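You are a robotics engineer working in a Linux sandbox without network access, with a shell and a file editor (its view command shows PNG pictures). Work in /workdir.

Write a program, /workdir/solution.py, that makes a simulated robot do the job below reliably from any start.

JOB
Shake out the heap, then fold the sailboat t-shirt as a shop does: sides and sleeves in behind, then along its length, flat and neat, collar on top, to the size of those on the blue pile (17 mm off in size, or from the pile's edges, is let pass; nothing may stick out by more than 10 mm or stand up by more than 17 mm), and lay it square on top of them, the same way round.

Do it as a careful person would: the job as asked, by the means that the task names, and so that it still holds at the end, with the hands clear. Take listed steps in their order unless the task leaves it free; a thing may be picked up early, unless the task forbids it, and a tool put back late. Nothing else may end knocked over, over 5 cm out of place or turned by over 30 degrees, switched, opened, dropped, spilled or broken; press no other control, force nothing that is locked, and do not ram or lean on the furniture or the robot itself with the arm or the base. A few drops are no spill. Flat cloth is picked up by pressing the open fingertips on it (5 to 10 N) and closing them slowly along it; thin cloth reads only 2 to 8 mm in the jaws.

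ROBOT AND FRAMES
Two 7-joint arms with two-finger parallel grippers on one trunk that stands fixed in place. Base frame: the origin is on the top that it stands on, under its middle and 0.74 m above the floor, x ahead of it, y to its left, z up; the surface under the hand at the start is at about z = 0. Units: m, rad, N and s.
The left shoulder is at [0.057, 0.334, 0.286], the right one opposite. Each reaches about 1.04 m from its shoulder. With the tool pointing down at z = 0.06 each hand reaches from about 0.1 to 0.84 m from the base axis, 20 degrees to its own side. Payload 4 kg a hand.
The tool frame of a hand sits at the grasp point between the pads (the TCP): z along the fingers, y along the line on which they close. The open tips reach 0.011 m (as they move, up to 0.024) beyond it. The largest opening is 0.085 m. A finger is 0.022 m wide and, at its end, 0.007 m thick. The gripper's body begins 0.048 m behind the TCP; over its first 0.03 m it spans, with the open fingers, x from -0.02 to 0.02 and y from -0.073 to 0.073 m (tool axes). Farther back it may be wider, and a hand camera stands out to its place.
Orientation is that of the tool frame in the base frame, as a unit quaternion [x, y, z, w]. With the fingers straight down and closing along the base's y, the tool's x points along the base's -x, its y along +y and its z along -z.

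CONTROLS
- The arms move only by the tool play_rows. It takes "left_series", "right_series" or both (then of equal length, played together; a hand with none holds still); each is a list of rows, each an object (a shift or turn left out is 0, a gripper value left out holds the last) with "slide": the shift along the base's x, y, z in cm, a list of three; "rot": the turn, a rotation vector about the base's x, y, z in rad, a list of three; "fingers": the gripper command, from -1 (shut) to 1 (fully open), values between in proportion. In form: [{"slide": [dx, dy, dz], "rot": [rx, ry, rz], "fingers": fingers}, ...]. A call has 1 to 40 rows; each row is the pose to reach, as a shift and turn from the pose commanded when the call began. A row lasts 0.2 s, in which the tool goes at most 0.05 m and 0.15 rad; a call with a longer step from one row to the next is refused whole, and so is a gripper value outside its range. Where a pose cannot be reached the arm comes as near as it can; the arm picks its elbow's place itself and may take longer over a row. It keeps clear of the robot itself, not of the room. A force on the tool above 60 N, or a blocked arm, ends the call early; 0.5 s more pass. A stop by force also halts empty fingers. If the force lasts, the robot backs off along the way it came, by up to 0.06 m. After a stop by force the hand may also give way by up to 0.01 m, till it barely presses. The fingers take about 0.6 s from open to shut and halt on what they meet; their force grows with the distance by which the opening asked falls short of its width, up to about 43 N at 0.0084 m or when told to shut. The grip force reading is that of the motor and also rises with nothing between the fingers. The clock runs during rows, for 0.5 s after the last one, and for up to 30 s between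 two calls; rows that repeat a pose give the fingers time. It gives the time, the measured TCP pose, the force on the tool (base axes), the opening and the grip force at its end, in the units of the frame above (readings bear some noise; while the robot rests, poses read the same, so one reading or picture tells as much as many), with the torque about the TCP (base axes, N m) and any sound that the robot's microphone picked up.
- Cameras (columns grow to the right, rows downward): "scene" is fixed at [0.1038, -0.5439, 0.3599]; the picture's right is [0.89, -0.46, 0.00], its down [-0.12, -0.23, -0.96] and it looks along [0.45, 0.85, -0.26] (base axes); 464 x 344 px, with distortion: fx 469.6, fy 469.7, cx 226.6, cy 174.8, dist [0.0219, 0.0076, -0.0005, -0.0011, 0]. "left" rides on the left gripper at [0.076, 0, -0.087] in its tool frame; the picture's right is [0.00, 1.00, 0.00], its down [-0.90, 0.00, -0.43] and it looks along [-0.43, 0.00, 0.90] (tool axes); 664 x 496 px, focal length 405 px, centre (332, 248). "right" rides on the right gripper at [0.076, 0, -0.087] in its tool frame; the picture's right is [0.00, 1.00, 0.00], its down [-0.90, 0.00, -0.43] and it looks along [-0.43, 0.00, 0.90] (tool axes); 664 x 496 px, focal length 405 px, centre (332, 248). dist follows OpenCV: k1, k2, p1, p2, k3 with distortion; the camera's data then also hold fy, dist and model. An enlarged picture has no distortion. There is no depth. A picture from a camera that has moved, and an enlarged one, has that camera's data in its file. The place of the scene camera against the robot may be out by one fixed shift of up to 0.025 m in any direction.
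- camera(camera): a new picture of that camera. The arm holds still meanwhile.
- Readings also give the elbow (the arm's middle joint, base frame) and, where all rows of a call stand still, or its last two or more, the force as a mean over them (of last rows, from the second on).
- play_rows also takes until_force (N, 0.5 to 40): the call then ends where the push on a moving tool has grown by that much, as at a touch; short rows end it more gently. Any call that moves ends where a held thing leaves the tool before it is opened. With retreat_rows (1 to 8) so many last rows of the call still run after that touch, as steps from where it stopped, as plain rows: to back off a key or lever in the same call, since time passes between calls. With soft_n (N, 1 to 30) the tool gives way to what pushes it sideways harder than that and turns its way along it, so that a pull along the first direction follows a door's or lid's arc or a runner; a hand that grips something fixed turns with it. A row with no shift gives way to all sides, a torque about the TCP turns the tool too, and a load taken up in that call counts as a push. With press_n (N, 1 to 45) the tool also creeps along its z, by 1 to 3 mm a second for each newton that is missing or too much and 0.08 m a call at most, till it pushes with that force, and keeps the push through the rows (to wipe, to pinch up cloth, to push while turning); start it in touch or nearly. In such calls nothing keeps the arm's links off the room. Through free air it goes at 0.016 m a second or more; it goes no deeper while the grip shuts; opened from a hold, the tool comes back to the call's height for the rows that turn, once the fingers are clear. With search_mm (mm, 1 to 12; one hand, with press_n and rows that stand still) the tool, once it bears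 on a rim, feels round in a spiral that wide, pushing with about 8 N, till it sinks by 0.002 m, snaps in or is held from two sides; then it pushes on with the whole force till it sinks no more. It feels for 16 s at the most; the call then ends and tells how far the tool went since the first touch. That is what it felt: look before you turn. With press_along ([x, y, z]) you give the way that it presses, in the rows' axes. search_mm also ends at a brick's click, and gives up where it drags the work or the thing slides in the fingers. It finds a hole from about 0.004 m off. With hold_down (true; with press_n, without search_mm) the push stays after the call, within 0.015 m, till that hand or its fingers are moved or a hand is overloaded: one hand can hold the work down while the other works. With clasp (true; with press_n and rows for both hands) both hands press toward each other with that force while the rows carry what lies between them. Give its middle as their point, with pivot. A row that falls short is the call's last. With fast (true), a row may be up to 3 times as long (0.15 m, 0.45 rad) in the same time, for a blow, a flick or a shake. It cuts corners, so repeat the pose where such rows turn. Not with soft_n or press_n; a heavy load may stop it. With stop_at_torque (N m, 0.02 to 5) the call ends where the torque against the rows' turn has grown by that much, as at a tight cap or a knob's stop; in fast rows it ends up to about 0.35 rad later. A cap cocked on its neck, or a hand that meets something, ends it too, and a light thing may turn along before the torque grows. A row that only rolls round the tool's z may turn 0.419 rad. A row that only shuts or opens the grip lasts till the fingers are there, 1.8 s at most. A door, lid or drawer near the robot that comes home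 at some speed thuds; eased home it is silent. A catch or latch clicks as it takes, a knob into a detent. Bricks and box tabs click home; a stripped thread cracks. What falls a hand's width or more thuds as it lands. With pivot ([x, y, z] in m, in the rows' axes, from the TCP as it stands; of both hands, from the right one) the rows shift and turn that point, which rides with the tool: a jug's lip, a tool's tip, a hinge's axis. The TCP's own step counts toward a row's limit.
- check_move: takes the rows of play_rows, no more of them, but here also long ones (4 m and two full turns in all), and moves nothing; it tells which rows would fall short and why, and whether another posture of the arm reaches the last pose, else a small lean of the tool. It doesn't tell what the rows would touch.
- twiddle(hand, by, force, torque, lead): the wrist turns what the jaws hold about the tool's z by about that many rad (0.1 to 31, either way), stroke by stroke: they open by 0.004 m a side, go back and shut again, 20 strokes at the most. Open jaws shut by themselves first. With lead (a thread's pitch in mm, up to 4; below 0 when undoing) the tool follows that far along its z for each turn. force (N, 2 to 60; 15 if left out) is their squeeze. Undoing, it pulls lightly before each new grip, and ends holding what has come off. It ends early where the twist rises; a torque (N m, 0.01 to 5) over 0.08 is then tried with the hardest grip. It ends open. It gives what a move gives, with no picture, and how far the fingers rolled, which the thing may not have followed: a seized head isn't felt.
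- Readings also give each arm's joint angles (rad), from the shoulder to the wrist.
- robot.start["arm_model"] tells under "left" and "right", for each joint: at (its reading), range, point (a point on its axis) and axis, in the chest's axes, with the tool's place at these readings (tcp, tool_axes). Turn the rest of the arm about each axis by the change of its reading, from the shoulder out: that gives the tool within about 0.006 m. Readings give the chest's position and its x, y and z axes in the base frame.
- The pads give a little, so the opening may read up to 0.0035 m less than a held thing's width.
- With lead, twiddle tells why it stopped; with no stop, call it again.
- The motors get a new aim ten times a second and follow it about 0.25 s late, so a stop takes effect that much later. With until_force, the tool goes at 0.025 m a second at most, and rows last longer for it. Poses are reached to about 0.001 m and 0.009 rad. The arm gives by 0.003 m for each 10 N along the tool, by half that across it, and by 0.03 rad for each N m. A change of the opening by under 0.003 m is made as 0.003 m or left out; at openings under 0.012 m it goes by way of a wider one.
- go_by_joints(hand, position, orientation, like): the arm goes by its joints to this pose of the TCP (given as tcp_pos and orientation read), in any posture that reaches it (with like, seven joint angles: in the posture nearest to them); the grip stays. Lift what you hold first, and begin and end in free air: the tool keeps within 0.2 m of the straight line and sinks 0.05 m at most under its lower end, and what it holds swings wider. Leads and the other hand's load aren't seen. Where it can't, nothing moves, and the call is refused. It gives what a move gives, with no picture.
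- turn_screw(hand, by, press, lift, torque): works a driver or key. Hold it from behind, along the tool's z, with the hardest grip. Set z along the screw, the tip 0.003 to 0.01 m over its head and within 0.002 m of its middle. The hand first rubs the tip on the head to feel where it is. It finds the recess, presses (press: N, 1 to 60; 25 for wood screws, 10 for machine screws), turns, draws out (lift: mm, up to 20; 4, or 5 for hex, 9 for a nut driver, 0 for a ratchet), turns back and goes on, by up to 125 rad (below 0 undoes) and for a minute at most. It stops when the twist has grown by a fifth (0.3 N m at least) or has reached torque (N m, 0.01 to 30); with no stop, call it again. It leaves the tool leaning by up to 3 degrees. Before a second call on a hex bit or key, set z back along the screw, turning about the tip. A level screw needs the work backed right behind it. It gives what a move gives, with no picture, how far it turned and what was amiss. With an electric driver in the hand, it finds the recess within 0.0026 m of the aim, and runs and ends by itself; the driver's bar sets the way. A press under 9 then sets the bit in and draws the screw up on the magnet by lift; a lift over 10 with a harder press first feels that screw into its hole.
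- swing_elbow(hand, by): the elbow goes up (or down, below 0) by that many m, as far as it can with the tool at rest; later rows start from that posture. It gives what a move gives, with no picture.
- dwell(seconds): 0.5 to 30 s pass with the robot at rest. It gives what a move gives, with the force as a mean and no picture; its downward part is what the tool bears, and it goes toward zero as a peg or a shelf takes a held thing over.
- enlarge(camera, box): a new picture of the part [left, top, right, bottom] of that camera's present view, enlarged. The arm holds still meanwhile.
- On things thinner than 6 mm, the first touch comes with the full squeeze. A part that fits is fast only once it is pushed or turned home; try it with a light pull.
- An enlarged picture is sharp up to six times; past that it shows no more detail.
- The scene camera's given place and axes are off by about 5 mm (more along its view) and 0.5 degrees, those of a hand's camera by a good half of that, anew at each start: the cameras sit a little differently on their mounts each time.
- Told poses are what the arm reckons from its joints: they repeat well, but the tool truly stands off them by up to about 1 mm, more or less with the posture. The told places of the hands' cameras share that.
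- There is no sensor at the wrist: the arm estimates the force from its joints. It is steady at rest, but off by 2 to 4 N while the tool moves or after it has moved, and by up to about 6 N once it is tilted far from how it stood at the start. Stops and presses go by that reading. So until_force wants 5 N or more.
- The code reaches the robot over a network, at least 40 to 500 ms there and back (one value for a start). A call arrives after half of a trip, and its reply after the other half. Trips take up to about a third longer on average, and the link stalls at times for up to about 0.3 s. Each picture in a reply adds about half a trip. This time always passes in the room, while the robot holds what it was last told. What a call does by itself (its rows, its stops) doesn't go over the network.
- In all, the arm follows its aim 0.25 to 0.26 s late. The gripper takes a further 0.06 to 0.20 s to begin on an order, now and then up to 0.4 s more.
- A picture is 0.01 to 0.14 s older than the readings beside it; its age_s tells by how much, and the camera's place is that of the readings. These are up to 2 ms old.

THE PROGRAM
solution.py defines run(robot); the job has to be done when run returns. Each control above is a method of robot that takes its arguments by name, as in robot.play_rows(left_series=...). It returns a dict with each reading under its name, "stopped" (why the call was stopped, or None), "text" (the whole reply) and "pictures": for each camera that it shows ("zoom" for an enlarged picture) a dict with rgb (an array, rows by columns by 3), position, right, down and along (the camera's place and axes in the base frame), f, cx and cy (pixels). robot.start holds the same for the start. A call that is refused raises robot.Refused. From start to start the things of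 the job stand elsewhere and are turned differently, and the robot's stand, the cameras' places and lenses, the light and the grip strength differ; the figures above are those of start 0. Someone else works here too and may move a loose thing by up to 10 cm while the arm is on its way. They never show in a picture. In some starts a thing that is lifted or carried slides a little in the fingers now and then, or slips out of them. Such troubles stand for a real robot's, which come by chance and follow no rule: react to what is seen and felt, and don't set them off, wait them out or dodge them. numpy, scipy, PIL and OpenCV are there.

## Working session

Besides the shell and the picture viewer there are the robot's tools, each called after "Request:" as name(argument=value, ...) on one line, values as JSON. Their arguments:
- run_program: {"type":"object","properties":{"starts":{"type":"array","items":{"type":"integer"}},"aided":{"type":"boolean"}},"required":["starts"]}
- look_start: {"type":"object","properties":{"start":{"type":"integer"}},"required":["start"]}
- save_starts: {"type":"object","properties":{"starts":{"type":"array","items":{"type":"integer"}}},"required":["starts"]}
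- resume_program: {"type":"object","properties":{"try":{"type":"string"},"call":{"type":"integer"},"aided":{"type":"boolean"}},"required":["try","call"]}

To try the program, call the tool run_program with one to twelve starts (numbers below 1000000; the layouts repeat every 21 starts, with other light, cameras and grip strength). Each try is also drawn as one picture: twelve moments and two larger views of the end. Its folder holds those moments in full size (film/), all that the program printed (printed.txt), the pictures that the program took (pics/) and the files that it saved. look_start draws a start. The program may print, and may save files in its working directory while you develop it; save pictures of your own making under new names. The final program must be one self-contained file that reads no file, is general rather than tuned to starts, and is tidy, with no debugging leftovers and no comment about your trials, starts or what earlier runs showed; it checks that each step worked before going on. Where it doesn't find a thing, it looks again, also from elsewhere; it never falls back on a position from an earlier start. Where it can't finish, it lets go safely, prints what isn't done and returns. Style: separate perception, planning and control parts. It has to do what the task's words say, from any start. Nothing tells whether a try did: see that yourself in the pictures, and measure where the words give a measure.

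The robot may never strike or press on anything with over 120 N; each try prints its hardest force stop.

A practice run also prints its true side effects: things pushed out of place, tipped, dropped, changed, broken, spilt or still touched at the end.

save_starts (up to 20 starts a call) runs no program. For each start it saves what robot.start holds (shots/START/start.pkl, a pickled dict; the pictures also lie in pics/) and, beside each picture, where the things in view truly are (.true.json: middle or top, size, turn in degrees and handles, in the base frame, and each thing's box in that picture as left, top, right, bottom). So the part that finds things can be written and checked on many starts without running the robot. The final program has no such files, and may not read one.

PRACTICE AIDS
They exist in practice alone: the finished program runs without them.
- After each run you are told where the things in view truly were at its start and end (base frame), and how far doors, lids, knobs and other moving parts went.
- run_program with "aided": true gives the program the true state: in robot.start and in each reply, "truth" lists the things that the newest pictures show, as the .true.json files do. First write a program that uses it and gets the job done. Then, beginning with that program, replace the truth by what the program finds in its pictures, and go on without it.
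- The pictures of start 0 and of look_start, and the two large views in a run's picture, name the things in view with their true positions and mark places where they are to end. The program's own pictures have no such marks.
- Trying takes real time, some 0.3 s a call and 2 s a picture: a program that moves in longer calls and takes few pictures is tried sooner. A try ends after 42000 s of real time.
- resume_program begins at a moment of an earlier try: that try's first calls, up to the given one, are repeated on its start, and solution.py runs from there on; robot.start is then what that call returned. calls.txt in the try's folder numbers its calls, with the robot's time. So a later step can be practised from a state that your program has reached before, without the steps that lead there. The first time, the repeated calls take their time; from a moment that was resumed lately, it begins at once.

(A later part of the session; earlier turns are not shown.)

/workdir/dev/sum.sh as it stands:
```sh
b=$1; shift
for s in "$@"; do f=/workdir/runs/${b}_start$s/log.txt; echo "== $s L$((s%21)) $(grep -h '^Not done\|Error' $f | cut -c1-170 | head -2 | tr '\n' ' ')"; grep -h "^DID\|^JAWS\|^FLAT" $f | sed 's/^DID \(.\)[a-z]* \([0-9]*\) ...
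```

Request:
run_program(starts=[295,296,299,300,302,304,308,309,310,311,313,314], aided=true)

```text
start 295: the program ran to its end; ended at 93 s after 61 calls; force stops 1, the hardest at 60 N; side effects: none; picture: runs/018_start295/film.png
truly, at the start (base frame, m): sailboat t-shirt middle [0.372, -0.062, 0.032], its own corners (two of the hem, then the upper outer ends) [[0.451, -0.067, 0.001], [0.378, -0.066, 0.001], [0.335, 0.042, 0.001], [0.417, -0.145, 0.001]], the middle of its top edge [0.292, -0.029, 0.005], 21% lying open; folded t-shirt middle [0.321, 0.262, 0.031], turned -176.0 degrees; folded t-shirt middle [0.328, 0.25, 0.01], turned -179.0 degrees
truly, at the end (base frame, m): sailboat t-shirt middle [0.308, 0.085, 0.017], its own corners (two of the hem, then the upper outer ends) [[0.157, 0.129, 0.002], [0.469, 0.115, 0.002], [0.528, 0.063, 0.009], [0.11, 0.114, 0.009]], the middle of its top edge [0.322, 0.095, 0.011], 28% lying open; folded t-shirt middle [0.321, 0.262, 0.031], turned -176.0 degrees; folded t-shirt middle [0.328, 0.25, 0.01], turned -179.0 degrees

start 296: the program ran to its end; ended at 351 s after 206 calls; force stops 0; side effects: none; picture: runs/018_start296/film.png
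truly, at the start (base frame, m): sailboat t-shirt middle [0.579, -0.032, 0.032], its own corners (two of the hem, then the upper outer ends) [[0.658, -0.039, 0.001], [0.585, -0.036, 0.001], [0.544, 0.073, 0.001], [0.622, -0.116, 0.001]], the middle of its top edge [0.499, 0.003, 0.005], 21% lying open; folded t-shirt middle [0.35, 0.158, 0.031], turned 153.0 degrees; folded t-shirt middle [0.354, 0.149, 0.01], turned 151.0 degrees
truly, at the end (base frame, m): sailboat t-shirt middle [0.362, 0.187, 0.054], its own corners (two of the hem, then the upper outer ends) [[0.357, 0.113, 0.052], [0.321, 0.128, 0.054], [0.309, 0.157, 0.051], [0.418, 0.146, 0.058]], the middle of its top edge [0.317, 0.073, 0.043], 29% lying open; folded t-shirt middle [0.345, 0.174, 0.031], turned 154.0 degrees; folded t-shirt middle [0.353, 0.169, 0.01], turned 152.0 degrees

start 299: the program ran to its end; ended at 456 s after 280 calls; force stops 0; side effects: tee pile was pushed out of place; picture: runs/018_start299/film.png
truly, at the start (base frame, m): sailboat t-shirt middle [0.294, -0.326, 0.032], its own corners (two of the hem, then the upper outer ends) [[0.344, -0.388, 0.001], [0.295, -0.334, 0.001], [0.346, -0.228, 0.001], [0.264, -0.415, 0.001]], the middle of its top edge [0.264, -0.245, 0.005], 21% lying open; folded t-shirt middle [0.256, -0.073, 0.031], turned 130.0 degrees; folded t-shirt middle [0.247, -0.078, 0.01], turned 128.0 degrees
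truly, at the end (base frame, m): sailboat t-shirt middle [0.327, 0.017, 0.056], its own corners (two of the hem, then the upper outer ends) [[0.26, -0.058, 0.052], [0.257, -0.033, 0.053], [0.289, 0.042, 0.061], [0.368, -0.003, 0.058]], the middle of its top edge [0.253, -0.063, 0.053], 25% lying open; folded t-shirt middle [0.327, 0.016, 0.031], turned 134.0 degrees; folded t-shirt middle [0.317, 0.013, 0.01], turned 133.0 degrees

start 300: the program ran to its end; ended at 356 s after 235 calls; force stops 0; side effects: none; picture: runs/018_start300/film.png
truly, at the start (base frame, m): sailboat t-shirt middle [0.361, -0.025, 0.032], its own corners (two of the hem, then the upper outer ends) [[0.441, -0.026, 0.001], [0.368, -0.029, 0.001], [0.319, 0.077, 0.001], [0.411, -0.106, 0.001]], the middle of its top edge [0.279, 0.003, 0.005], 20% lying open; folded t-shirt middle [0.257, 0.268, 0.031], turned 177.0 degrees; folded t-shirt middle [0.257, 0.258, 0.01], turned 174.0 degrees
truly, at the end (base frame, m): sailboat t-shirt middle [0.254, 0.274, 0.056], its own corners (two of the hem, then the upper outer ends) [[0.267, 0.173, 0.051], [0.18, 0.188, 0.062], [0.286, 0.269, 0.07], [0.339, 0.301, 0.051]], the middle of its top edge [0.256, 0.166, 0.048], 26% lying open; folded t-shirt middle [0.257, 0.268, 0.031], turned 177.0 degrees; folded t-shirt middle [0.257, 0.258, 0.01], turned 174.0 degrees

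start 302: the program ran to its end; ended at 314 s after 205 calls; force stops 0; side effects: none; picture: runs/018_start302/film.png
truly, at the start (base frame, m): sailboat t-shirt middle [0.635, -0.042, 0.032], its own corners (two of the hem, then the upper outer ends) [[0.71, -0.067, 0.001], [0.64, -0.047, 0.001], [0.626, 0.069, 0.001], [0.657, -0.133, 0.001]], the middle of its top edge [0.566, 0.011, 0.005], 21% lying open; folded t-shirt middle [0.487, 0.206, 0.031], turned -179.0 degrees; folded t-shirt middle [0.491, 0.196, 0.01], turned 178.0 degrees
truly, at the end (base frame, m): sailboat t-shirt middle [0.54, 0.173, 0.048], its own corners (two of the hem, then the upper outer ends) [[0.6, 0.094, 0.031], [0.581, 0.085, 0.034], [0.526, 0.14, 0.06], [0.589, 0.193, 0.053]], the middle of its top edge [0.589, 0.085, 0.037], 24% lying open; folded t-shirt middle [0.487, 0.206, 0.031], turned -179.0 degrees; folded t-shirt middle [0.491, 0.196, 0.01], turned 178.0 degrees

start 304: the program ran to its end; ended at 410 s after 233 calls; force stops 0; side effects: none; picture: runs/018_start304/film.png
truly, at the start (base frame, m): sailboat t-shirt middle [0.381, -0.313, 0.032], its own corners (two of the hem, then the upper outer ends) [[0.445, -0.36, 0.001], [0.384, -0.32, 0.001], [0.406, -0.205, 0.001], [0.375, -0.407, 0.001]], the middle of its top edge [0.331, -0.242, 0.005], 20% lying open; folded t-shirt middle [0.535, -0.015, 0.031], turned 131.0 degrees; folded t-shirt middle [0.528, -0.021, 0.01], turned 128.0 degrees
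truly, at the end (base frame, m): sailboat t-shirt middle [0.543, 0.006, 0.055], its own corners (two of the hem, then the upper outer ends) [[0.506, -0.058, 0.053], [0.475, -0.009, 0.059], [0.505, 0.022, 0.06], [0.577, -0.042, 0.056]], the middle of its top edge [0.454, -0.076, 0.043], 29% lying open; folded t-shirt middle [0.528, -0.003, 0.031], turned 134.0 degrees; folded t-shirt middle [0.52, -0.009, 0.01], turned 133.0 degrees

start 308: the program ran to its end; ended at 381 s after 217 calls; force stops 0; side effects: none; picture: runs/018_start308/film.png
truly, at the start (base frame, m): sailboat t-shirt middle [0.5, -0.03, 0.032], its own corners (two of the hem, then the upper outer ends) [[0.577, -0.01, 0.001], [0.507, -0.032, 0.001], [0.432, 0.057, 0.001], [0.569, -0.094, 0.001]], the middle of its top edge [0.413, -0.024, 0.005], 20% lying open; folded t-shirt middle [0.246, 0.138, 0.031], turned -152.0 degrees; folded t-shirt middle [0.25, 0.132, 0.01], turned -155.0 degrees
truly, at the end (base frame, m): sailboat t-shirt middle [0.242, 0.157, 0.055], its own corners (two of the hem, then the upper outer ends) [[0.31, 0.085, 0.052], [0.242, 0.054, 0.053], [0.195, 0.115, 0.06], [0.306, 0.176, 0.055]], the middle of its top edge [0.276, 0.046, 0.043], 28% lying open; folded t-shirt middle [0.25, 0.156, 0.031], turned -153.0 degrees; folded t-shirt middle [0.25, 0.146, 0.01], turned -154.0 degrees

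start 309: the program ran to its end; ended at 370 s after 207 calls; force stops 0; side effects: none; picture: runs/018_start309/film.png
truly, at the start (base frame, m): sailboat t-shirt middle [0.644, -0.038, 0.032], its own corners (two of the hem, then the upper outer ends) [[0.723, -0.032, 0.001], [0.651, -0.042, 0.001], [0.592, 0.059, 0.001], [0.701, -0.114, 0.001]], the middle of its top edge [0.56, -0.018, 0.005], 20% lying open; folded t-shirt middle [0.441, 0.162, 0.031], turned -169.0 degrees; folded t-shirt middle [0.453, 0.151, 0.01], turned -172.0 degrees
truly, at the end (base frame, m): sailboat t-shirt middle [0.435, 0.178, 0.055], its own corners (two of the hem, then the upper outer ends) [[0.478, 0.093, 0.055], [0.424, 0.077, 0.051], [0.423, 0.16, 0.053], [0.497, 0.182, 0.057]], the middle of its top edge [0.451, 0.068, 0.044], 28% lying open; folded t-shirt middle [0.427, 0.164, 0.031], turned -168.0 degrees; folded t-shirt middle [0.44, 0.16, 0.01], turned -169.0 degrees

start 310: the program ran to its end; ended at 403 s after 255 calls; force stops 0; side effects: none; picture: runs/018_start310/film.png
truly, at the start (base frame, m): sailboat t-shirt middle [0.382, -0.281, 0.032], its own corners (two of the hem, then the upper outer ends) [[0.454, -0.314, 0.001], [0.386, -0.287, 0.001], [0.385, -0.171, 0.001], [0.394, -0.375, 0.001]], the middle of its top edge [0.319, -0.221, 0.005], 21% lying open; folded t-shirt middle [0.496, 0.022, 0.031], turned 144.0 degrees; folded t-shirt middle [0.496, 0.006, 0.01], turned 142.0 degrees
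truly, at the end (base frame, m): sailboat t-shirt middle [0.496, 0.045, 0.054], its own corners (two of the hem, then the upper outer ends) [[0.473, -0.041, 0.055], [0.419, -0.023, 0.053], [0.466, 0.042, 0.046], [0.558, 0.008, 0.057]], the middle of its top edge [0.439, -0.052, 0.043], 28% lying open; folded t-shirt middle [0.491, 0.041, 0.031], turned 148.0 degrees; folded t-shirt middle [0.489, 0.032, 0.01], turned 147.0 degrees

start 311: the program ran to its end; ended at 297 s after 215 calls; force stops 0; side effects: none; picture: runs/018_start311/film.png
truly, at the start (base frame, m): sailboat t-shirt middle [0.275, -0.418, 0.032], its own corners (two of the hem, then the upper outer ends) [[0.276, -0.497, 0.001], [0.271, -0.424, 0.001], [0.375, -0.372, 0.001], [0.196, -0.47, 0.001]], the middle of its top edge [0.301, -0.335, 0.005], 21% lying open; folded t-shirt middle [0.572, -0.204, 0.031], turned 97.0 degrees; folded t-shirt middle [0.56, -0.213, 0.01], turned 94.0 degrees
truly, at the end (base frame, m): sailboat t-shirt middle [0.588, -0.199, 0.055], its own corners (two of the hem, then the upper outer ends) [[0.51, -0.228, 0.051], [0.503, -0.183, 0.051], [0.551, -0.141, 0.051], [0.598, -0.258, 0.059]], the middle of its top edge [0.468, -0.209, 0.043], 27% lying open; folded t-shirt middle [0.572, -0.204, 0.031], turned 97.0 degrees

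start 313: the program ran to its end; ended at 302 s after 212 calls; force stops 0; side effects: none; picture: runs/018_start313/film.png
truly, at the start (base frame, m): sailboat t-shirt middle [0.477, 0.224, 0.032], its own corners (two of the hem, then the upper outer ends) [[0.535, 0.279, 0.001], [0.485, 0.226, 0.001], [0.376, 0.268, 0.001], [0.569, 0.201, 0.001]], the middle of its top edge [0.399, 0.188, 0.005], 21% lying open; folded t-shirt middle [0.209, 0.199, 0.031], turned -144.0 degrees; folded t-shirt middle [0.214, 0.19, 0.01], turned -147.0 degrees
truly, at the end (base frame, m): sailboat t-shirt middle [0.209, 0.19, 0.055], its own corners (two of the hem, then the upper outer ends) [[0.289, 0.145, 0.06], [0.224, 0.096, 0.052], [0.154, 0.152, 0.061], [0.27, 0.259, 0.053]], the middle of its top edge [0.288, 0.106, 0.042], 27% lying open; folded t-shirt middle [0.21, 0.2, 0.031], turned -144.0 degrees; folded t-shirt middle [0.215, 0.19, 0.01], turned -147.0 degrees

start 314: the program ran to its end; ended at 486 s after 281 calls; force stops 0; side effects: tee pile was pushed out of place; picture: runs/018_start314/film.png
truly, at the start (base frame, m): sailboat t-shirt middle [0.343, -0.383, 0.032], its own corners (two of the hem, then the upper outer ends) [[0.406, -0.43, 0.001], [0.345, -0.39, 0.001], [0.368, -0.275, 0.001], [0.336, -0.477, 0.001]], the middle of its top edge [0.293, -0.312, 0.005], 20% lying open; folded t-shirt middle [0.368, -0.031, 0.031], turned 144.0 degrees; folded t-shirt middle [0.368, -0.047, 0.01], turned 141.0 degrees
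truly, at the end (base frame, m): sailboat t-shirt middle [0.254, -0.281, 0.015], its own corners (two of the hem, then the upper outer ends) [[0.19, -0.357, 0.011], [0.172, -0.328, 0.01], [0.23, -0.243, 0.014], [0.306, -0.329, 0.011]], the middle of its top edge [0.164, -0.348, 0.004], 23% lying open; folded t-shirt middle [0.398, 0.02, 0.031], turned 147.0 degrees; folded t-shirt middle [0.393, 0.008, 0.01], turned 146.0 degrees
```

```bash
cd /workdir; bash dev/sum.sh 018 295 296 299 300 302 304 308 309 310 311 313 314; grep -h "^Starting\|^TUCK" runs/018*/log.txt | cut -c1-150
```

```text
== 295 L1 Not done: a move ended early (stopped in row 8 (left hand): the force on the tool passed its limit at 60 N (the readings are from after the stop); the commanded pose is n 
 4.8 5.1 

== 296 L2 
 4.8 4.4 T72 |  2.0 4.8 T95 | flat=T  2.4 4.4 T111 |  2.8 2.4 T127 |  3.6 3.6 T145 |  6.4 6.8 T169 | 
PACKET [-0.005 -0.18 ] 0.002 0.182 0.236 STACK 181 [-0.011  0.01  -0.001  0.015] 0.072 0.013 [] STACK 197 [-0.01   0.01  -0.     0.015] 0.07 0.01 [] 
== 299 L5 Not done: a move fell short. 
 6.5 6.5 T87 |  3.7 5.9 T117 | flat=T  8.4 3.1 T150 |  3.7 4.0 T179 |  2.5 1.9 T202 |  5.3 6.5 T237 | 
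PACKET [ 0.006 -0.158] -0.060 0.167 0.226 STACK 251 [-0.005 -0.002  0.    -0.014] 0.07 0.013 [] STACK 270 [-0.005 -0.002  0.    -0.015] 0.07 0.007 [] 
== 300 L6 
 4.8 4.8 T59 |  2.9 3.2 T105 | flat=T  4.0 2.9 T135 |  3.2 3.2 T157 |  1.6 1.9 T177 |  4.3 2.9 T207 | 
PACKET [ 0.003 -0.159] -0.053 0.186 0.217 STACK 216 [-0.005  0.     0.01  -0.004] 0.075 0.01 [] STACK 234 [ 0.     0.008  0.004 -0.007] 0.074 0.009 [] 
== 302 L8 Not done: the shirt is on the pile, but it is not square on the pile. 
 4.4 4.4 T54 |  2.4 3.2 T74 | flat=T  3.2 5.6 T90 |  2.7 1.6 T107 |  2.7 2.7 T125 |  4.4 0.0  0.0 F155 |  0.8 2.4 T174 | 
PACKET [ 0.003 -0.172] 0.034 0.177 0.221 STACK 182 [-0.033  0.028  0.032 -0.036] 0.068 0.01 STACK 198 [-0.033  0.028  0.032 -0.036] 0.069 0.007 
== 304 L10 
 5.0 5.6 T79 |  2.3 4.3 T101 | flat=T  3.6 2.6 T120 |  5.0 2.6 T138 |  2.6 3.3 T158 |  6.3 7.6 T189 | 
PACKET [ 0.001 -0.176] 0.023 0.185 0.223 STACK 198 [-0.005 -0.    -0.001 -0.002] 0.065 0.009 [] STACK 214 [-0.005 -0.    -0.001 -0.001] 0.066 0.006 [] 
== 308 L14 
 6.3 5.6 T65 |  4.1 3.0 T88 | flat=T  4.1 2.2 T107 |  2.2 4.4 T123 |  3.3 2.2 T148 |  3.3 8.1 T176 | 
PACKET [-0.004 -0.166] 0.033 0.184 0.221 STACK 187 [ 0.012 -0.009  0.005 -0.008] 0.069 0.01 [] STACK 204 [ 0.012 -0.009  0.005 -0.008] 0.068 0.009 [] 
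== 309 L15 
 6.7 4.8 T66 |  4.8 3.2 T88 | flat=T  2.3 2.3 T106 |  3.2 2.7 T124 |  4.0 4.4 T140 |  8.4 4.4 T170 | 
PACKET [-0.008 -0.161] 0.030 0.184 0.221 STACK 180 [-0.007  0.005 -0.004 -0.003] 0.069 0.012 [] STACK 196 [-0.007  0.006 -0.005 -0.003] 0.069 0.009 [] 
== 310 L16 
 7.2 6.1 T98 |  3.0 8.0 T120 | flat=T  6.1 2.7 T139 |  4.2 3.0 T163 |  3.4 2.7 T181 |  5.7 8.4 T211 | 
PACKET [-0.004 -0.157] 0.011 0.183 0.224 STACK 219 [-0.001 -0.001 -0.001 -0.007] 0.071 0.01 [] STACK 235 [-0.001 -0.001 -0.001 -0.006] 0.07 0.009 [] 
== 311 L17 
 4.1 8.3 T67 |  2.4 4.1 T86 | flat=T  2.7 3.2 T102 |  2.4 2.7 T124 |  3.2 2.4 T148 |  4.4 4.4 T180 | 
PACKET [ 0.002 -0.171] -0.034 0.181 0.235 STACK 194 [-0.    -0.008 -0.006  0.002] 0.07 0.009 [] STACK 214 [-0.    -0.009 -0.006  0.002] 0.072 0.007 [] 
== 313 L19 Not done: the shirt is on the pile, but it is not square on the pile. 
 6.8 8.3 T50 |  5.0 4.0 T71 | flat=T  3.6 3.2 T90 |  3.2 2.5 T110 |  4.0 4.0 T128 |  0.0 4.3  0.0 F160 |  2.9 2.2 T179 | 
PACKET [-0.001 -0.159] 0.066 0.191 0.230 STACK 188 [ 0.011  0.002  0.019 -0.025] 0.068 0.016 STACK 205 [ 0.011  0.002  0.019 -0.025] 0.066 0.011 
== 314 L20 Not done: a move ended early (stopped in row 24 (right hand): the arm was blocked (hand on the other arm); the commanded pose is now the measured one). 
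 4.7 7.4 T88 |  4.7 3.5 T118 | flat=T  3.5 2.3 T142 |  4.3 4.7 T174 |  2.0 2.3 T193 |  0.8 0.0  0.0 F227 |  2.7 0.0  0.0 F247 |  0.0 0.0  0.0 0.0 F267 | 
PACKET [-0.004 -0.153] 0.033 0.175 0.225 
```

```bash
cd /workdir; ls; wc -l src/*.py; cat solution.py; cat dev/exp10.py
```

```text
dev
pics
runs
shots
solution.py
src
src_v1
src_v2
src_v3
start0
view
  138 src/a_base.py
  405 src/b_perception.py
  276 src/c_space.py
  376 src/d_plan.py
  301 src/e_control.py
  288 src/f_job.py
 1784 total
import sys,traceback; sys.path[:0]=['/workdir/dev']
import exp10
def run(robot):
    try: exp10.run(robot)
    except Exception: print(traceback.format_exc(),flush=True)
from xp import *
import sol
E1=dict(EASE_OFF=(0.005,0)); E2=dict(EASE_OFF=(0.004,1))
V={294+10:E1,294+15:E2,294+2:E1,294+8:E2}
def pile_truth(job,label):
    if not job.r.start.get('truth'): return
    o=job.r.truth or []; print('PT',label,sorted({(t['name'][:4],*t['centre'],t.get('yaw',0),t.get('top_z',0)) for t in o}))
class X(Job):
    def see(s,*a,**k):
        o=Job.see(s,*a,**k); state(s.r,'see'); c=o[0]; print('SEEN',s.r.n,c.whole,round(c.area,4),c.face_up); return o
    def find_pile(s,*a):
        Job.find_pile(s,*a); p=s.space.pile; pile_truth(s,'pile'); t=None
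        print('PILE',s.r.n,p.centre,round(p.angle,3),*np.round([p.width,p.length,p.height],4),*([t.local(p.centre),round(wrap(p.angle-t.angle),3)] if t else []))
    def approach(s,steps):
        o=Job.approach(s,steps); st,move,grips,_=o
        print('PLAN',s.r.n,round(st.drawback,1),{h:(p[0],p[-1],round(np.abs(p[:,4:]).max(),2)) for h,p in move.items()}); return o
    def has_moved(s,grips):
        ch=np.array([s.cloth.changes(s.arms.picture(h).balance(s.arms.wood[h]),g.place) for h,g in grips.items()]); print('HOVER',ch.ravel()); return False
    def perform(s,steps):
        o=Job.perform(s,steps); print('DID',bool(o),s.r.n,time.strftime('%X')); return o
    def spread(s,o):
        print('SITE',s.site.centre,s.site.angle); b=Job.spread(s,o); print('BODY',s.site.local(b.centre),wrap(b.angle-s.site.angle),b.width,b.length); s.body=b; return b
    def fold_sides(s,b):
        o=Job.fold_sides(s,b); print('STRIP',b.local(o.centre),wrap(o.angle-b.angle),o.width,o.length,[s.cloth.reaches(b,q,np.linspace(-0.19,0.15,7)) for q in(1,-1)]); return o
    def fold_length(s,st):
        try: return Job.fold_length(s,st)
        finally:
            o=fit_box(s.cloth.mask,st.angle+np.pi); print('PACKET',st.local(o.centre),wrap(o.angle-st.angle-np.pi),o.width,o.length)
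    def make_room(s,heap):
        t=time.time(); Job.make_room(s,heap); print('ROOM',len(s.way_back),s.home.local(s.space.pile.centre),'heap',len(heap),round(time.time()-t))
    def push_pile(s,goal):
        print('PUSH',s.r.n,s.home.local(s.space.pile.centre),s.home.local(goal)); Job.push_pile(s,goal)
    def find_stack(s):
        Job.find_stack(s); print('FOUND',s.r.n,s.home.local(s.space.pile.centre),round(wrap(s.space.pile.angle-s.home.angle),3)); pile_truth(s,'stack')
    def inspect(s):
        o=Job.inspect(s); state(s.r,'inspect'); print('STACK',s.r.n,o.overhang,round(o.top,3),round(o.rise.max(),3),o.faults()); s.r.camera(camera='scene'); return o
def run(robot,mock=None):
    if mock is None: sys.stdout=open('log.txt','w',buffering=1)
    n=mock if mock is not None else int(os.getcwd().split('start')[-1]); v=V.get(n,{}); print('V',n,v,time.strftime('%X'))
    r=logger.Logged(robot); r._shirt=[t for t in robot.start['truth'] if 'sail' in t['name']][0] if robot.start.get('truth') else {}
    sol.STACK.update(v.get('S',{})); sol.LENGTH.update(v.get('L',{}))
    for k,x in v.items():
        if k.isupper() and len(k)>5: assert hasattr(sol,k); setattr(sol,k,x)
    X.r=r; X.v=v; sol.Job=X
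    flat=sol.lies_flat
    def lies(c,b):
        o=flat(c,b); print('FLAT',o,round(b.width,3),round(b.length,3),np.array([c.edge(b.at(x,0.0),b.up)-b.length/2 for x in(-0.11,0.11)]),[c.reaches(b,q,(0.0,0.06,0.12)) for q in(1,-1)]); return o
    sol.lies_flat=lies
    tk=sol.tucks
    def tucks(c,b,side,half): print('TUCK',side,b.local(corner_of(c,side*b.right,0))); return tk(c,b,side,half)
    sol.tucks=tucks
    hold=Arms.pinch
    grip=lambda a,hs:' '.join(f"{a.jaws(h)*1000:.1f}/{a.reply[h+'_gripper_force']:.0f}" for h in hs)
    def pinch(a,g,*o): hold(a,g,*o); print('JAWS',grip(a,g))
    Arms.pinch=pinch
    rel=Arms.release
    def release(a,*x): print('HELD',grip(a,HANDS)); rel(a,*x)
    Arms.release=release
    sol.run(r); print('done',time.strftime('%X'))
```

```bash
cd /workdir; cat src/a_base.py src/e_control.py
```

```text
import contextlib
import copy
import itertools
import re

import cv2
import numpy as np
from scipy import ndimage, spatial, stats
from scipy.spatial.transform import Rotation

HANDS = ("left", "right")
OTHER = {"left": "right", "right": "left"}
UP = np.array([0.0, 0.0, 1.0])


class Failure(Exception):
    """A step did not work; the text says what."""


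class Blocked(Failure):
    """The arms cannot make a move."""


class Slipped(Failure):
    """The cloth has left a hand."""


def unit(v):
    v = np.asarray(v, float)
    return v / max(np.linalg.norm(v), 1e-9)


def along(angle):
    return np.array([np.cos(angle), np.sin(angle)])


def bearing(v):
    return float(np.arctan2(v[1], v[0]))


def left_of(v):
    return np.array([-v[1], v[0]])


def rotated(v, angle):
    return np.cos(angle) * v + np.sin(angle) * left_of(v)


def wrap(angle):
    return (angle + np.pi) % (2 * np.pi) - np.pi


# ----------------------------------------------------------------------------
# The robot's geometry
#
# A hand's pose is [x, y, z, heading, lean x, lean y]: the place of the shut
# fingertips, the direction in which the hand camera stands out, and the tilt
# (rad) that moves the wrist that way from straight above the tips.
# ----------------------------------------------------------------------------

SHOULDER = {"left": np.array([0.06, 0.33, 0.286]), "right": np.array([0.06, -0.33, 0.286])}
UPPER_ARM, FOREARM, WRIST_TO_TCP, TCP_TO_TIP = 0.4208, 0.3143, 0.3095, 0.024
FULL_OPENING = 0.085
CAMERA_PLACE = np.array([0.076, 0.0, -0.087])
CAMERA_AXES = np.array([[0.0, 1.0, 0.0], [-0.903, 0.0, -0.43], [-0.43, 0.0, 0.903]])
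# Balls that cover a hand: x, y, z in the tool frame, and radius.
HAND_BALLS = np.array([
    [0, 0, 0.005, 0.022], [0, 0.04, -0.008, 0.016], [0, -0.04, -0.008, 0.016],
    [0, 0.035, -0.05, 0.028], [0, -0.035, -0.05, 0.028],
    [0, 0, -0.10, 0.045], [0.078, 0, -0.095, 0.035], [0, 0, -0.16, 0.05],
    [0, 0, -0.235, 0.048], [0, 0, -WRIST_TO_TCP, 0.06]])


def pose(xy, z, heading, lean=(0.0, 0.0)):
    return np.array([xy[0], xy[1], z, heading, lean[0], lean[1]], float)


def tool_frames(poses):
    """TCP positions and orientation matrices of an array of poses."""
    poses = np.atleast_2d(poses)
    c, s, zero = np.cos(poses[:, 3]), np.sin(poses[:, 3]), np.zeros(len(poses))
    upright = np.stack([c, s, zero, s, -c, zero, zero, zero, zero - 1], 1).reshape(-1, 3, 3)
    axes = Rotation.from_rotvec(np.stack([-poses[:, 5], poses[:, 4], zero], 1)).as_matrix() @ upright
    return poses[:, :3] - TCP_TO_TIP * axes[:, :, 2], axes


def pose_of(tcp, axes, near_heading):
    """The pose of a tool frame, with the heading unwound to lie near the one given."""
    back = -axes[:, 2]
    lean = unit(back[:2]) * np.arccos(np.clip(back[2], -1, 1))
    x_axis = Rotation.from_rotvec([lean[1], -lean[0], 0]).apply(axes[:, 0])
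    heading = near_heading + wrap(bearing(x_axis) - near_heading)
    return np.r_[tcp + TCP_TO_TIP * axes[:, 2], heading, lean]


class Postures:
    """An arm's elbow-up postures at an array of poses."""

    def __init__(self, hand, poses):
        poses = np.atleast_2d(poses)
        self.hand, shoulder = hand, SHOULDER[hand]
        self.tcp, self.axes = tool_frames(poses)
        self.wrist = self.tcp - WRIST_TO_TCP * self.axes[:, :, 2]
        reach = self.wrist - shoulder
        span = np.linalg.norm(reach, axis=1)
        self.azimuth = np.arctan2(reach[:, 1], reach[:, 0])
        out = np.stack([np.cos(self.azimuth), np.sin(self.azimuth), 0 * span], 1)
        spread = np.arccos(np.clip((UPPER_ARM ** 2 + span ** 2 - FOREARM ** 2) / (2 * UPPER_ARM * span), -1, 1))
        self.pitch = np.arccos(reach[:, 2] / span) - spread
        self.bend = np.arccos(np.clip((span ** 2 - UPPER_ARM ** 2 - FOREARM ** 2) / (2 * UPPER_ARM * FOREARM), -1, 1))
        self.elbow = shoulder + UPPER_ARM * (np.sin(self.pitch)[:, None] * out + np.cos(self.pitch)[:, None] * UP)
        slope = (self.pitch + self.bend)[:, None]
        across = np.cross(UP, out)
        forearm = np.stack([np.cos(slope) * out - np.sin(slope) * UP, across,
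                            np.sin(slope) * out + np.cos(slope) * UP], 1)
        local = forearm @ self.axes
        self.twist = np.arctan2(local[:, 1, 2], local[:, 0, 2])
        self.flex = np.arccos(np.clip(local[:, 2, 2], -1, 1))
        plain_roll = poses[:, 3] - self.azimuth
        self.roll = plain_roll + wrap(np.arctan2(local[:, 2, 1], local[:, 2, 0]) - plain_roll)
        # Room left to the nearest limit, in metres; a radian counts as 0.2 m.
        self.slack = np.min([span - 0.25, 0.724 - span, 0.2 * (2.0 - self.flex), 0.2 * (self.flex - 0.2),
                             0.2 * (2.85 - np.abs(self.roll)), 0.2 * (2.4 - np.abs(self.azimuth)),
                             0.2 * (2.0 - np.abs(self.twist)), 0.1 * (self.pitch - 0.1)], axis=0)

    def joints(self):
        """Joint angles of the first posture."""
        side = -1 if self.hand == "left" else 1
        return [float(a[0]) for a in (side * self.azimuth, self.pitch, 0 * self.pitch, self.bend,
                                      -side * self.twist, self.flex, side * self.roll)]

    def balls(self):
        """Centres (pose, ball, xyz) and radii of balls that cover the hand, then the arm."""
        hand = self.tcp[:, None] + np.einsum("nij,kj->nki", self.axes, HAND_BALLS[:, :3])
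        shoulder = SHOULDER[self.hand]
        arm = [self.wrist + t * (self.elbow - self.wrist) for t in (0.25, 0.5, 0.75, 1.0)]
        arm += [shoulder + t * (self.elbow - shoulder) for t in (0.75, 0.5, 0.25)]
        return np.concatenate([hand, np.stack(arm, 1)], 1), np.r_[HAND_BALLS[:, 3], [0.055] * len(arm)]


# ----------------------------------------------------------------------------
# Control
# ----------------------------------------------------------------------------

PRESS, PAT = 8.5, 10.0
NEARLY_SHUT, EMPTY_JAWS, FULL_JAWS = 0.018, 0.0007, 0.016
EASE_OFF = (0.002, 0)
ELBOW_DRIFT, ELBOW_ROOM = 0.015, 0.08


def tip_drop(opening):
    """How much higher the fingertips stand at this opening than when shut."""
    return 0.057 * (1 - np.sqrt(1 - ((opening / 2 - 0.005) / 0.057) ** 2))


def touching(grip, shift, opening):
    """The pose in which the open fingertips touch the cloth for a grip."""
    return raised(grip + opening * shift, 0.009 * np.linalg.norm(grip[4:]) - tip_drop(opening))


def first(flags):
    """The number of flags before the first that is set."""
    return int(np.argmax(np.r_[flags, True]))


class Arms:
    """Moves the two hands and takes their pictures."""

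    def __init__(self, robot, space):
        self.robot, self.space = robot, space
        self.wood = {}
        self.pose = {}
        self.read(robot.start)

    def read(self, reply):
        self.reply = reply
        for hand in HANDS:
            tcp = np.array(reply[f"{hand}_tcp_pos"], float)
            axes = Rotation.from_quat(reply[f"{hand}_orientation"]).as_matrix()
            self.pose[hand] = pose_of(tcp, axes, 0.0)
            roll = reply[f"{hand}_joint angles"][6] * (-1 if hand == "left" else 1)
            self.pose[hand][3] += 2 * np.pi * np.round((roll - Postures(hand, self.pose[hand]).roll[0]) / (2 * np.pi))

    def jaws(self, hand):
        return self.reply[f"{hand}_gripper_width"]

    def holds(self, hand):
        return EMPTY_JAWS < self.jaws(hand) < FULL_JAWS

    def series(self, rows, openings=()):
        """Rows of poses as the robot takes them; openings has a width (or None) for each row."""
        series = {}
        for hand, path in rows.items():
            (tcp,), (axes,) = tool_frames(self.pose[hand])
            tcps, frames = tool_frames(path)
            turns = Rotation.from_matrix(frames @ axes.T).as_rotvec()
            for before, turn in zip(turns, turns[1:]):
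                if np.linalg.norm(turn - before) > np.pi:
                    turn -= 2 * np.pi * unit(turn)
            series[f"{hand}_series"] = [{"slide": (100 * (p - tcp)).tolist(), "rot": r.tolist()}
                                        for p, r in zip(tcps, turns)]
            for row, width in zip(series[f"{hand}_series"], openings):
                if width is not None:
                    row["fingers"] = float(np.clip(2 * width / FULL_OPENING - 1, -1, 1))
        return series

    def play(self, rows, openings=(), **options):
        self.read(self.robot.play_rows(**self.series(rows, openings), **options))

    def out_of_reach(self, rows):
        """For each row, whether the robot as it stands would fall short of it."""
        lists = re.findall(r"fall short: row ([\d, ]+)", self.robot.check_move(**self.series(rows))["text"])
        numbers = [int(number) for number in re.findall(r"\d+", " ".join(lists))]
        return np.isin(np.arange(len(next(iter(rows.values())))) + 1, numbers)

    def shortfalls(self, move):
        """The same for a whole move."""
        for step in (0.06, 0.1, 0.2):
            rows, places = in_steps({hand: np.vstack([self.pose[hand], path]) for hand, path in move.items()}, step, 4 * step)
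            if len(places) <= 40:
                break
        return self.out_of_reach({hand: path[:40] for hand, path in rows.items()})

    def near_a_wall(self, rows):
        """For each row, whether an elbow, which the robot lets drift sideways, could by then have come near a wall."""
        near = []
        for hand, path in rows.items():
            arm = Postures(hand, np.vstack([self.pose[hand], path]))
            sideways = left_of(along(arm.azimuth)).T
            offset = (self.reply[f"{hand}_elbow"] - arm.elbow[0])[:2] @ sideways[0]
            drift = np.minimum(ELBOW_DRIFT * np.arange(len(sideways)), 0.2)[:, None]
            near += [self.space.from_walls(arm.elbow[:, :2] + (offset + sign * drift) * sideways) < ELBOW_ROOM for sign in (1, -1)]
        return np.any(near, axis=0)[1:]

    def raise_elbows(self, tolerance):
        """Swings each elbow up that has sunk away from where the planning takes it to be."""
        for hand in HANDS:
            offset = Postures(hand, self.pose[hand]).elbow[0] - self.reply[f"{hand}_elbow"]
            if np.linalg.norm(offset) > tolerance:
                try:
                    self.read(self.robot.swing_elbow(hand=hand, by=float(max(offset[2], 0.0) + 0.02)))
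                except self.robot.Refused:
                    pass

    def follow(self, move, step=0.04, openings=None, regardless=False):
        """Goes along a move from the present poses; openings has a width (or None) for each of its poses.

        Rows that stay out of reach with the elbows raised end the move, unless it is to go on regardless.
        """
        rows, places = in_steps({hand: np.vstack([self.pose[hand], path]) for hand, path in move.items()}, step, 0.14)
        widths = [None if openings is None else openings[int(np.ceil(place - 1e-9)) - 1] for place in places]
        done, halted_at = 0, None

        def part(count):
            return {hand: path[done:done + count] for hand, path in rows.items()}

        while done < len(places):
            if self.near_a_wall(part(4)).any():
                self.raise_elbows(0.03)
            wound = np.max([np.abs(path[:, 3] - path[0, 3]) for path in part(40).values()], axis=0) > 2.5
            count = min(max(first(wound | self.near_a_wall(part(40))), 2), len(places) - done)
            free = count if halted_at == done and regardless else first(self.out_of_reach(part(count)))
            if free < count:
                if free <= 1 and halted_at == done:
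                    raise Blocked("the arms cannot go on")
                count = max(free - 1, 0)
                halted_at = done + count
            if count:
                self.play(part(count), widths[done:done + count])
                self.check_arrival(part(count), 0.05 if regardless else 0.02)
            done += count
            if halted_at == done:
                self.raise_elbows(0.02)

    def check_arrival(self, rows, tolerance):
        stopped = self.reply["stopped"]
        if stopped:
            raise (Slipped if "left the tool" in stopped else Blocked)(f"a move ended early ({stopped})")
        if max(np.linalg.norm(self.pose[hand][:3] - path[-1, :3]) for hand, path in rows.items()) > tolerance:
            raise Blocked("a move fell short")

    def travel(self, goal, opening, lowest):
        """Brings both empty hands to poses, crossing no lower than lowest."""
        for attempt, margin in enumerate((0.02, 0.03, 0.01, 0.015)):
            self.unwind()
            with contextlib.suppress(Blocked):
                self.cross(goal, opening, lowest, margin, attempt)
                if not self.wound_up():
                    return self.raise_elbows(0.05)
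        raise Blocked("no free way for the arms was found")

    def cross(self, goal, opening, lowest, margin=0.015, seed=0):
        """One try at travel."""
        ends = np.array([[poses[hand] for hand in HANDS] for poses in (self.pose, goal)])
        clear = ends.copy()
        clear[..., 2] = np.maximum(clear[..., 2], lowest)
        route = self.space.way(*clear, margin, seed)
        if route is None:
            raise Blocked("no free way for the arms was found")
        route = np.array([ends[0], *route, ends[1]])
        moving = np.abs(np.diff(route, axis=0)).max((1, 2)) > 0.003
        moving[-1] |= not moving.any()
        self.follow({hand: route[1:][moving, k] for k, hand in enumerate(HANDS)}, 0.045, [opening] * moving.sum())

    def make_ready(self, move, opening, lowest):
        """Brings the hands to the start of a move, and one that has no part in it out of the way."""
        self.travel({**self.space.aside(move, self.pose), **{hand: path[0] for hand, path in move.items()}}, opening, lowest)

    def wound_up(self):
        """The hands whose upper arm leans back or is turned far round, which brings the shoulder to its limits."""
        joints = {hand: self.reply[f"{hand}_joint angles"] for hand in HANDS}
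        return [hand for hand in HANDS if joints[hand][1] < -0.15 or abs(joints[hand][2]) > 1.7]

    def unwind(self):
        """Takes such arms by their joints to the usual posture."""
        for hand in self.wound_up():
            with contextlib.suppress(Blocked):
                self.cross({hand: np.r_[self.pose[hand][:2], max(self.pose[hand][2], 0.22), self.pose[hand][3:]],
                            OTHER[hand]: self.space.parks(OTHER[hand])[0]}, FULL_OPENING, 0.14)
            arm = Postures(hand, pose([0.42, 0.55 * SHOULDER[hand][1]], 0.3, 0.0))
            self.read(self.robot.go_by_joints(hand=hand, position=arm.tcp[0].tolist(), like=arm.joints(),
                                              orientation=Rotation.from_matrix(arm.axes[0]).as_quat().tolist()))

    def settle(self):
        self.read(self.robot.dwell(seconds=0.5))

    def picture(self, hand, points=None):
        """A View from a hand's camera; with points, enlarged to the part that holds them."""
        if points is None:
            return View(self.robot.camera(camera=hand)["pictures"][hand])
        camera = self.robot.start["pictures"][hand]
        (tcp,), (axes,) = tool_frames(self.pose[hand])
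        rays = (points - tcp - axes @ CAMERA_PLACE) @ axes @ CAMERA_AXES.T
        pixels = camera["f"] * rays[:, :2] / rays[:, 2:] + [camera["cx"], camera["cy"]]
        size = np.array(camera["rgb"].shape[1::-1])
        half = size / 2 * min(1.0, np.max((np.ptp(pixels, axis=0) + 16) / size))
        middle = np.clip((pixels.min(0) + pixels.max(0)) / 2, half, size - half)
        box = [int(round(v)) for v in (*(middle - half), *(middle + half))]
        return View(self.robot.enlarge(camera=hand, box=box)["pictures"]["zoom"])

    def look(self, points, height=0.5, pair=False, lowest=0.08):
        """Views of the points from above: one, or two from places apart."""
        goal, hands = self.space.viewpoints(points, self.pose, height, pair)
        self.travel(goal, FULL_OPENING, lowest)
        self.settle()
        return [self.picture(hand, points).balance(self.wood[hand]) for hand in hands]

    def look_twice(self, points, height, lowest):
        """Two views of the points by one camera, a step apart, to tell heights from."""
        goal, (hand,) = self.space.viewpoints(points, self.pose, height, False)
        self.travel(goal, FULL_OPENING, lowest)
        self.settle()
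        earlier = self.picture(hand, points)
        self.travel({**goal, hand: self.space.step_aside(goal, hand)}, FULL_OPENING, lowest)
        self.settle()
        return [view.balance(self.wood[hand]) for view in (earlier, self.picture(hand, points))]

    def pinch(self, grips, opening, press):
        """Presses the open fingertips on the cloth and closes them slowly along it, to end at the grips' poses.

        A grip is a pose and the hand's shift from it for each metre that the jaws are open.
        """
        widths = np.r_[[opening] * 4, np.linspace(opening, NEARLY_SHUT, int((opening - NEARLY_SHUT) / 0.009) + 2)]
        touch = {hand: touching(*grip, opening) for hand, grip in grips.items()}
        self.follow({hand: np.array([raised(p, 0.015), p]) for hand, p in touch.items()}, 0.045, regardless=True)
        self.play({hand: self.pose[hand] + np.outer(widths - opening, shift) for hand, (_, shift) in grips.items()},
                  widths, press_n=press, press_along=[0, 0, -1])
        # Shut under the press, the fingers would stall on the table before they grip hard.
        self.play({hand: np.tile(raised(self.pose[hand] - NEARLY_SHUT * shift * [1, 1, 0.5, 0, 0, 0], EASE_OFF[0]), (2 + EASE_OFF[1], 1))
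                   for hand, (_, shift) in grips.items()}, [None] * EASE_OFF[1] + [0.0])

    def catch(self, grips, opening):
        """Pinches, and once more and harder with a hand that got nothing; tells whether all hold cloth."""
        self.pinch(grips, opening, PRESS)
        empty = {hand: grip for hand, grip in grips.items() if not self.holds(hand)}
        if empty:
            self.follow({hand: np.array([raised(self.pose[hand], 0.02), raised(touching(*grip, opening), 0.025)])
                         for hand, grip in empty.items()}, 0.012, [None, opening], regardless=True)
            self.pinch(empty, opening, PRESS + 3)
        return all(self.holds(hand) for hand in grips)

    def carry(self, move, pace, shake=None):
        """Takes the pinched cloth along a move, shaking it at that knot; tells whether it got to the end.

        Cloth that slips from one hand is taken back by the other or, once past the middle, on to the end.
        """
        def go(knots):
            self.follow({hand: path[knots] for hand, path in move.items()}, pace, regardless=True)

        count = len(next(iter(move.values())))
        try:
            if shake:
                go(slice(1, shake + 1))
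                self.shake(left_of(unit(self.pose["left"][:2] - self.pose["right"][:2])))
            go(slice((shake or 0) + 1, None))
            return True
        except Slipped:
            here = int(np.argmin(sum(np.linalg.norm(path[:, :3] - self.pose[hand][:3], axis=1) for hand, path in move.items())))
            onward = here >= count // 2
            with contextlib.suppress(Slipped):
                go(slice(min(here + 1, count - 1), None) if onward else slice(max(here - 1, 0), None, -1))
            return onward

    def shake(self, direction):
        swing = np.outer([1, 1, -1, -1, 1, 1, -1, -1, 0, 0], np.r_[0.04 * direction, 0, 0, 0, 0])
        rows = {hand: self.pose[hand] + swing for hand in HANDS}
        self.play(rows, fast=True)
        self.check_arrival(rows, 0.05)

    def pat(self, move):
        """Presses with the fingertips at the end of a move, and goes back to its start."""
        self.follow({hand: path[1:] for hand, path in move.items()})
        self.play({hand: np.tile(self.pose[hand], (3, 1)) for hand in move}, press_n=PAT, press_along=[0, 0, -1])
        self.follow({hand: path[:1] for hand, path in move.items()})

    def release(self, hands, opening=0.03):
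        """Opens the fingers, the lower one staying where it is, and draws the hands back along their fingers."""
        rows = {}
        for hand in hands:
            here = self.pose[hand]
            axes = tool_frames(here)[1][0]
            upper = axes[:, 1] * np.clip(axes[2, 1] / 0.3, -1, 1) * (opening - self.jaws(hand)) / 2
            shifts = [upper / 2, upper, upper - 0.012 * axes[:, 2], upper - 0.03 * axes[:, 2] + 0.004 * UP,
                      upper - 0.03 * axes[:, 2] + 0.025 * UP]
            rows[hand] = here + np.pad(shifts, ((0, 0), (0, 3)))
        self.play(rows, [opening])

    def let_go(self):
        """Sets down whatever the hands hold, and lifts them clear."""
        def level(z):
            return {hand: np.r_[here[:2], z, here[3:]][None] for hand, here in self.pose.items()}

        holding = [hand for hand in HANDS if self.jaws(hand) < 0.015]
        with contextlib.suppress(Failure, self.robot.Refused):
            if holding:
                self.follow({hand: level(min(self.pose[hand][2], 0.09))[hand] for hand in holding})
        self.play({hand: np.tile(self.pose[hand], (2, 1)) for hand in HANDS}, [0.04])
        with contextlib.suppress(Failure, self.robot.Refused):
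            self.follow({hand: level(max(self.pose[hand][2], 0.18))[hand] for hand in HANDS})
```

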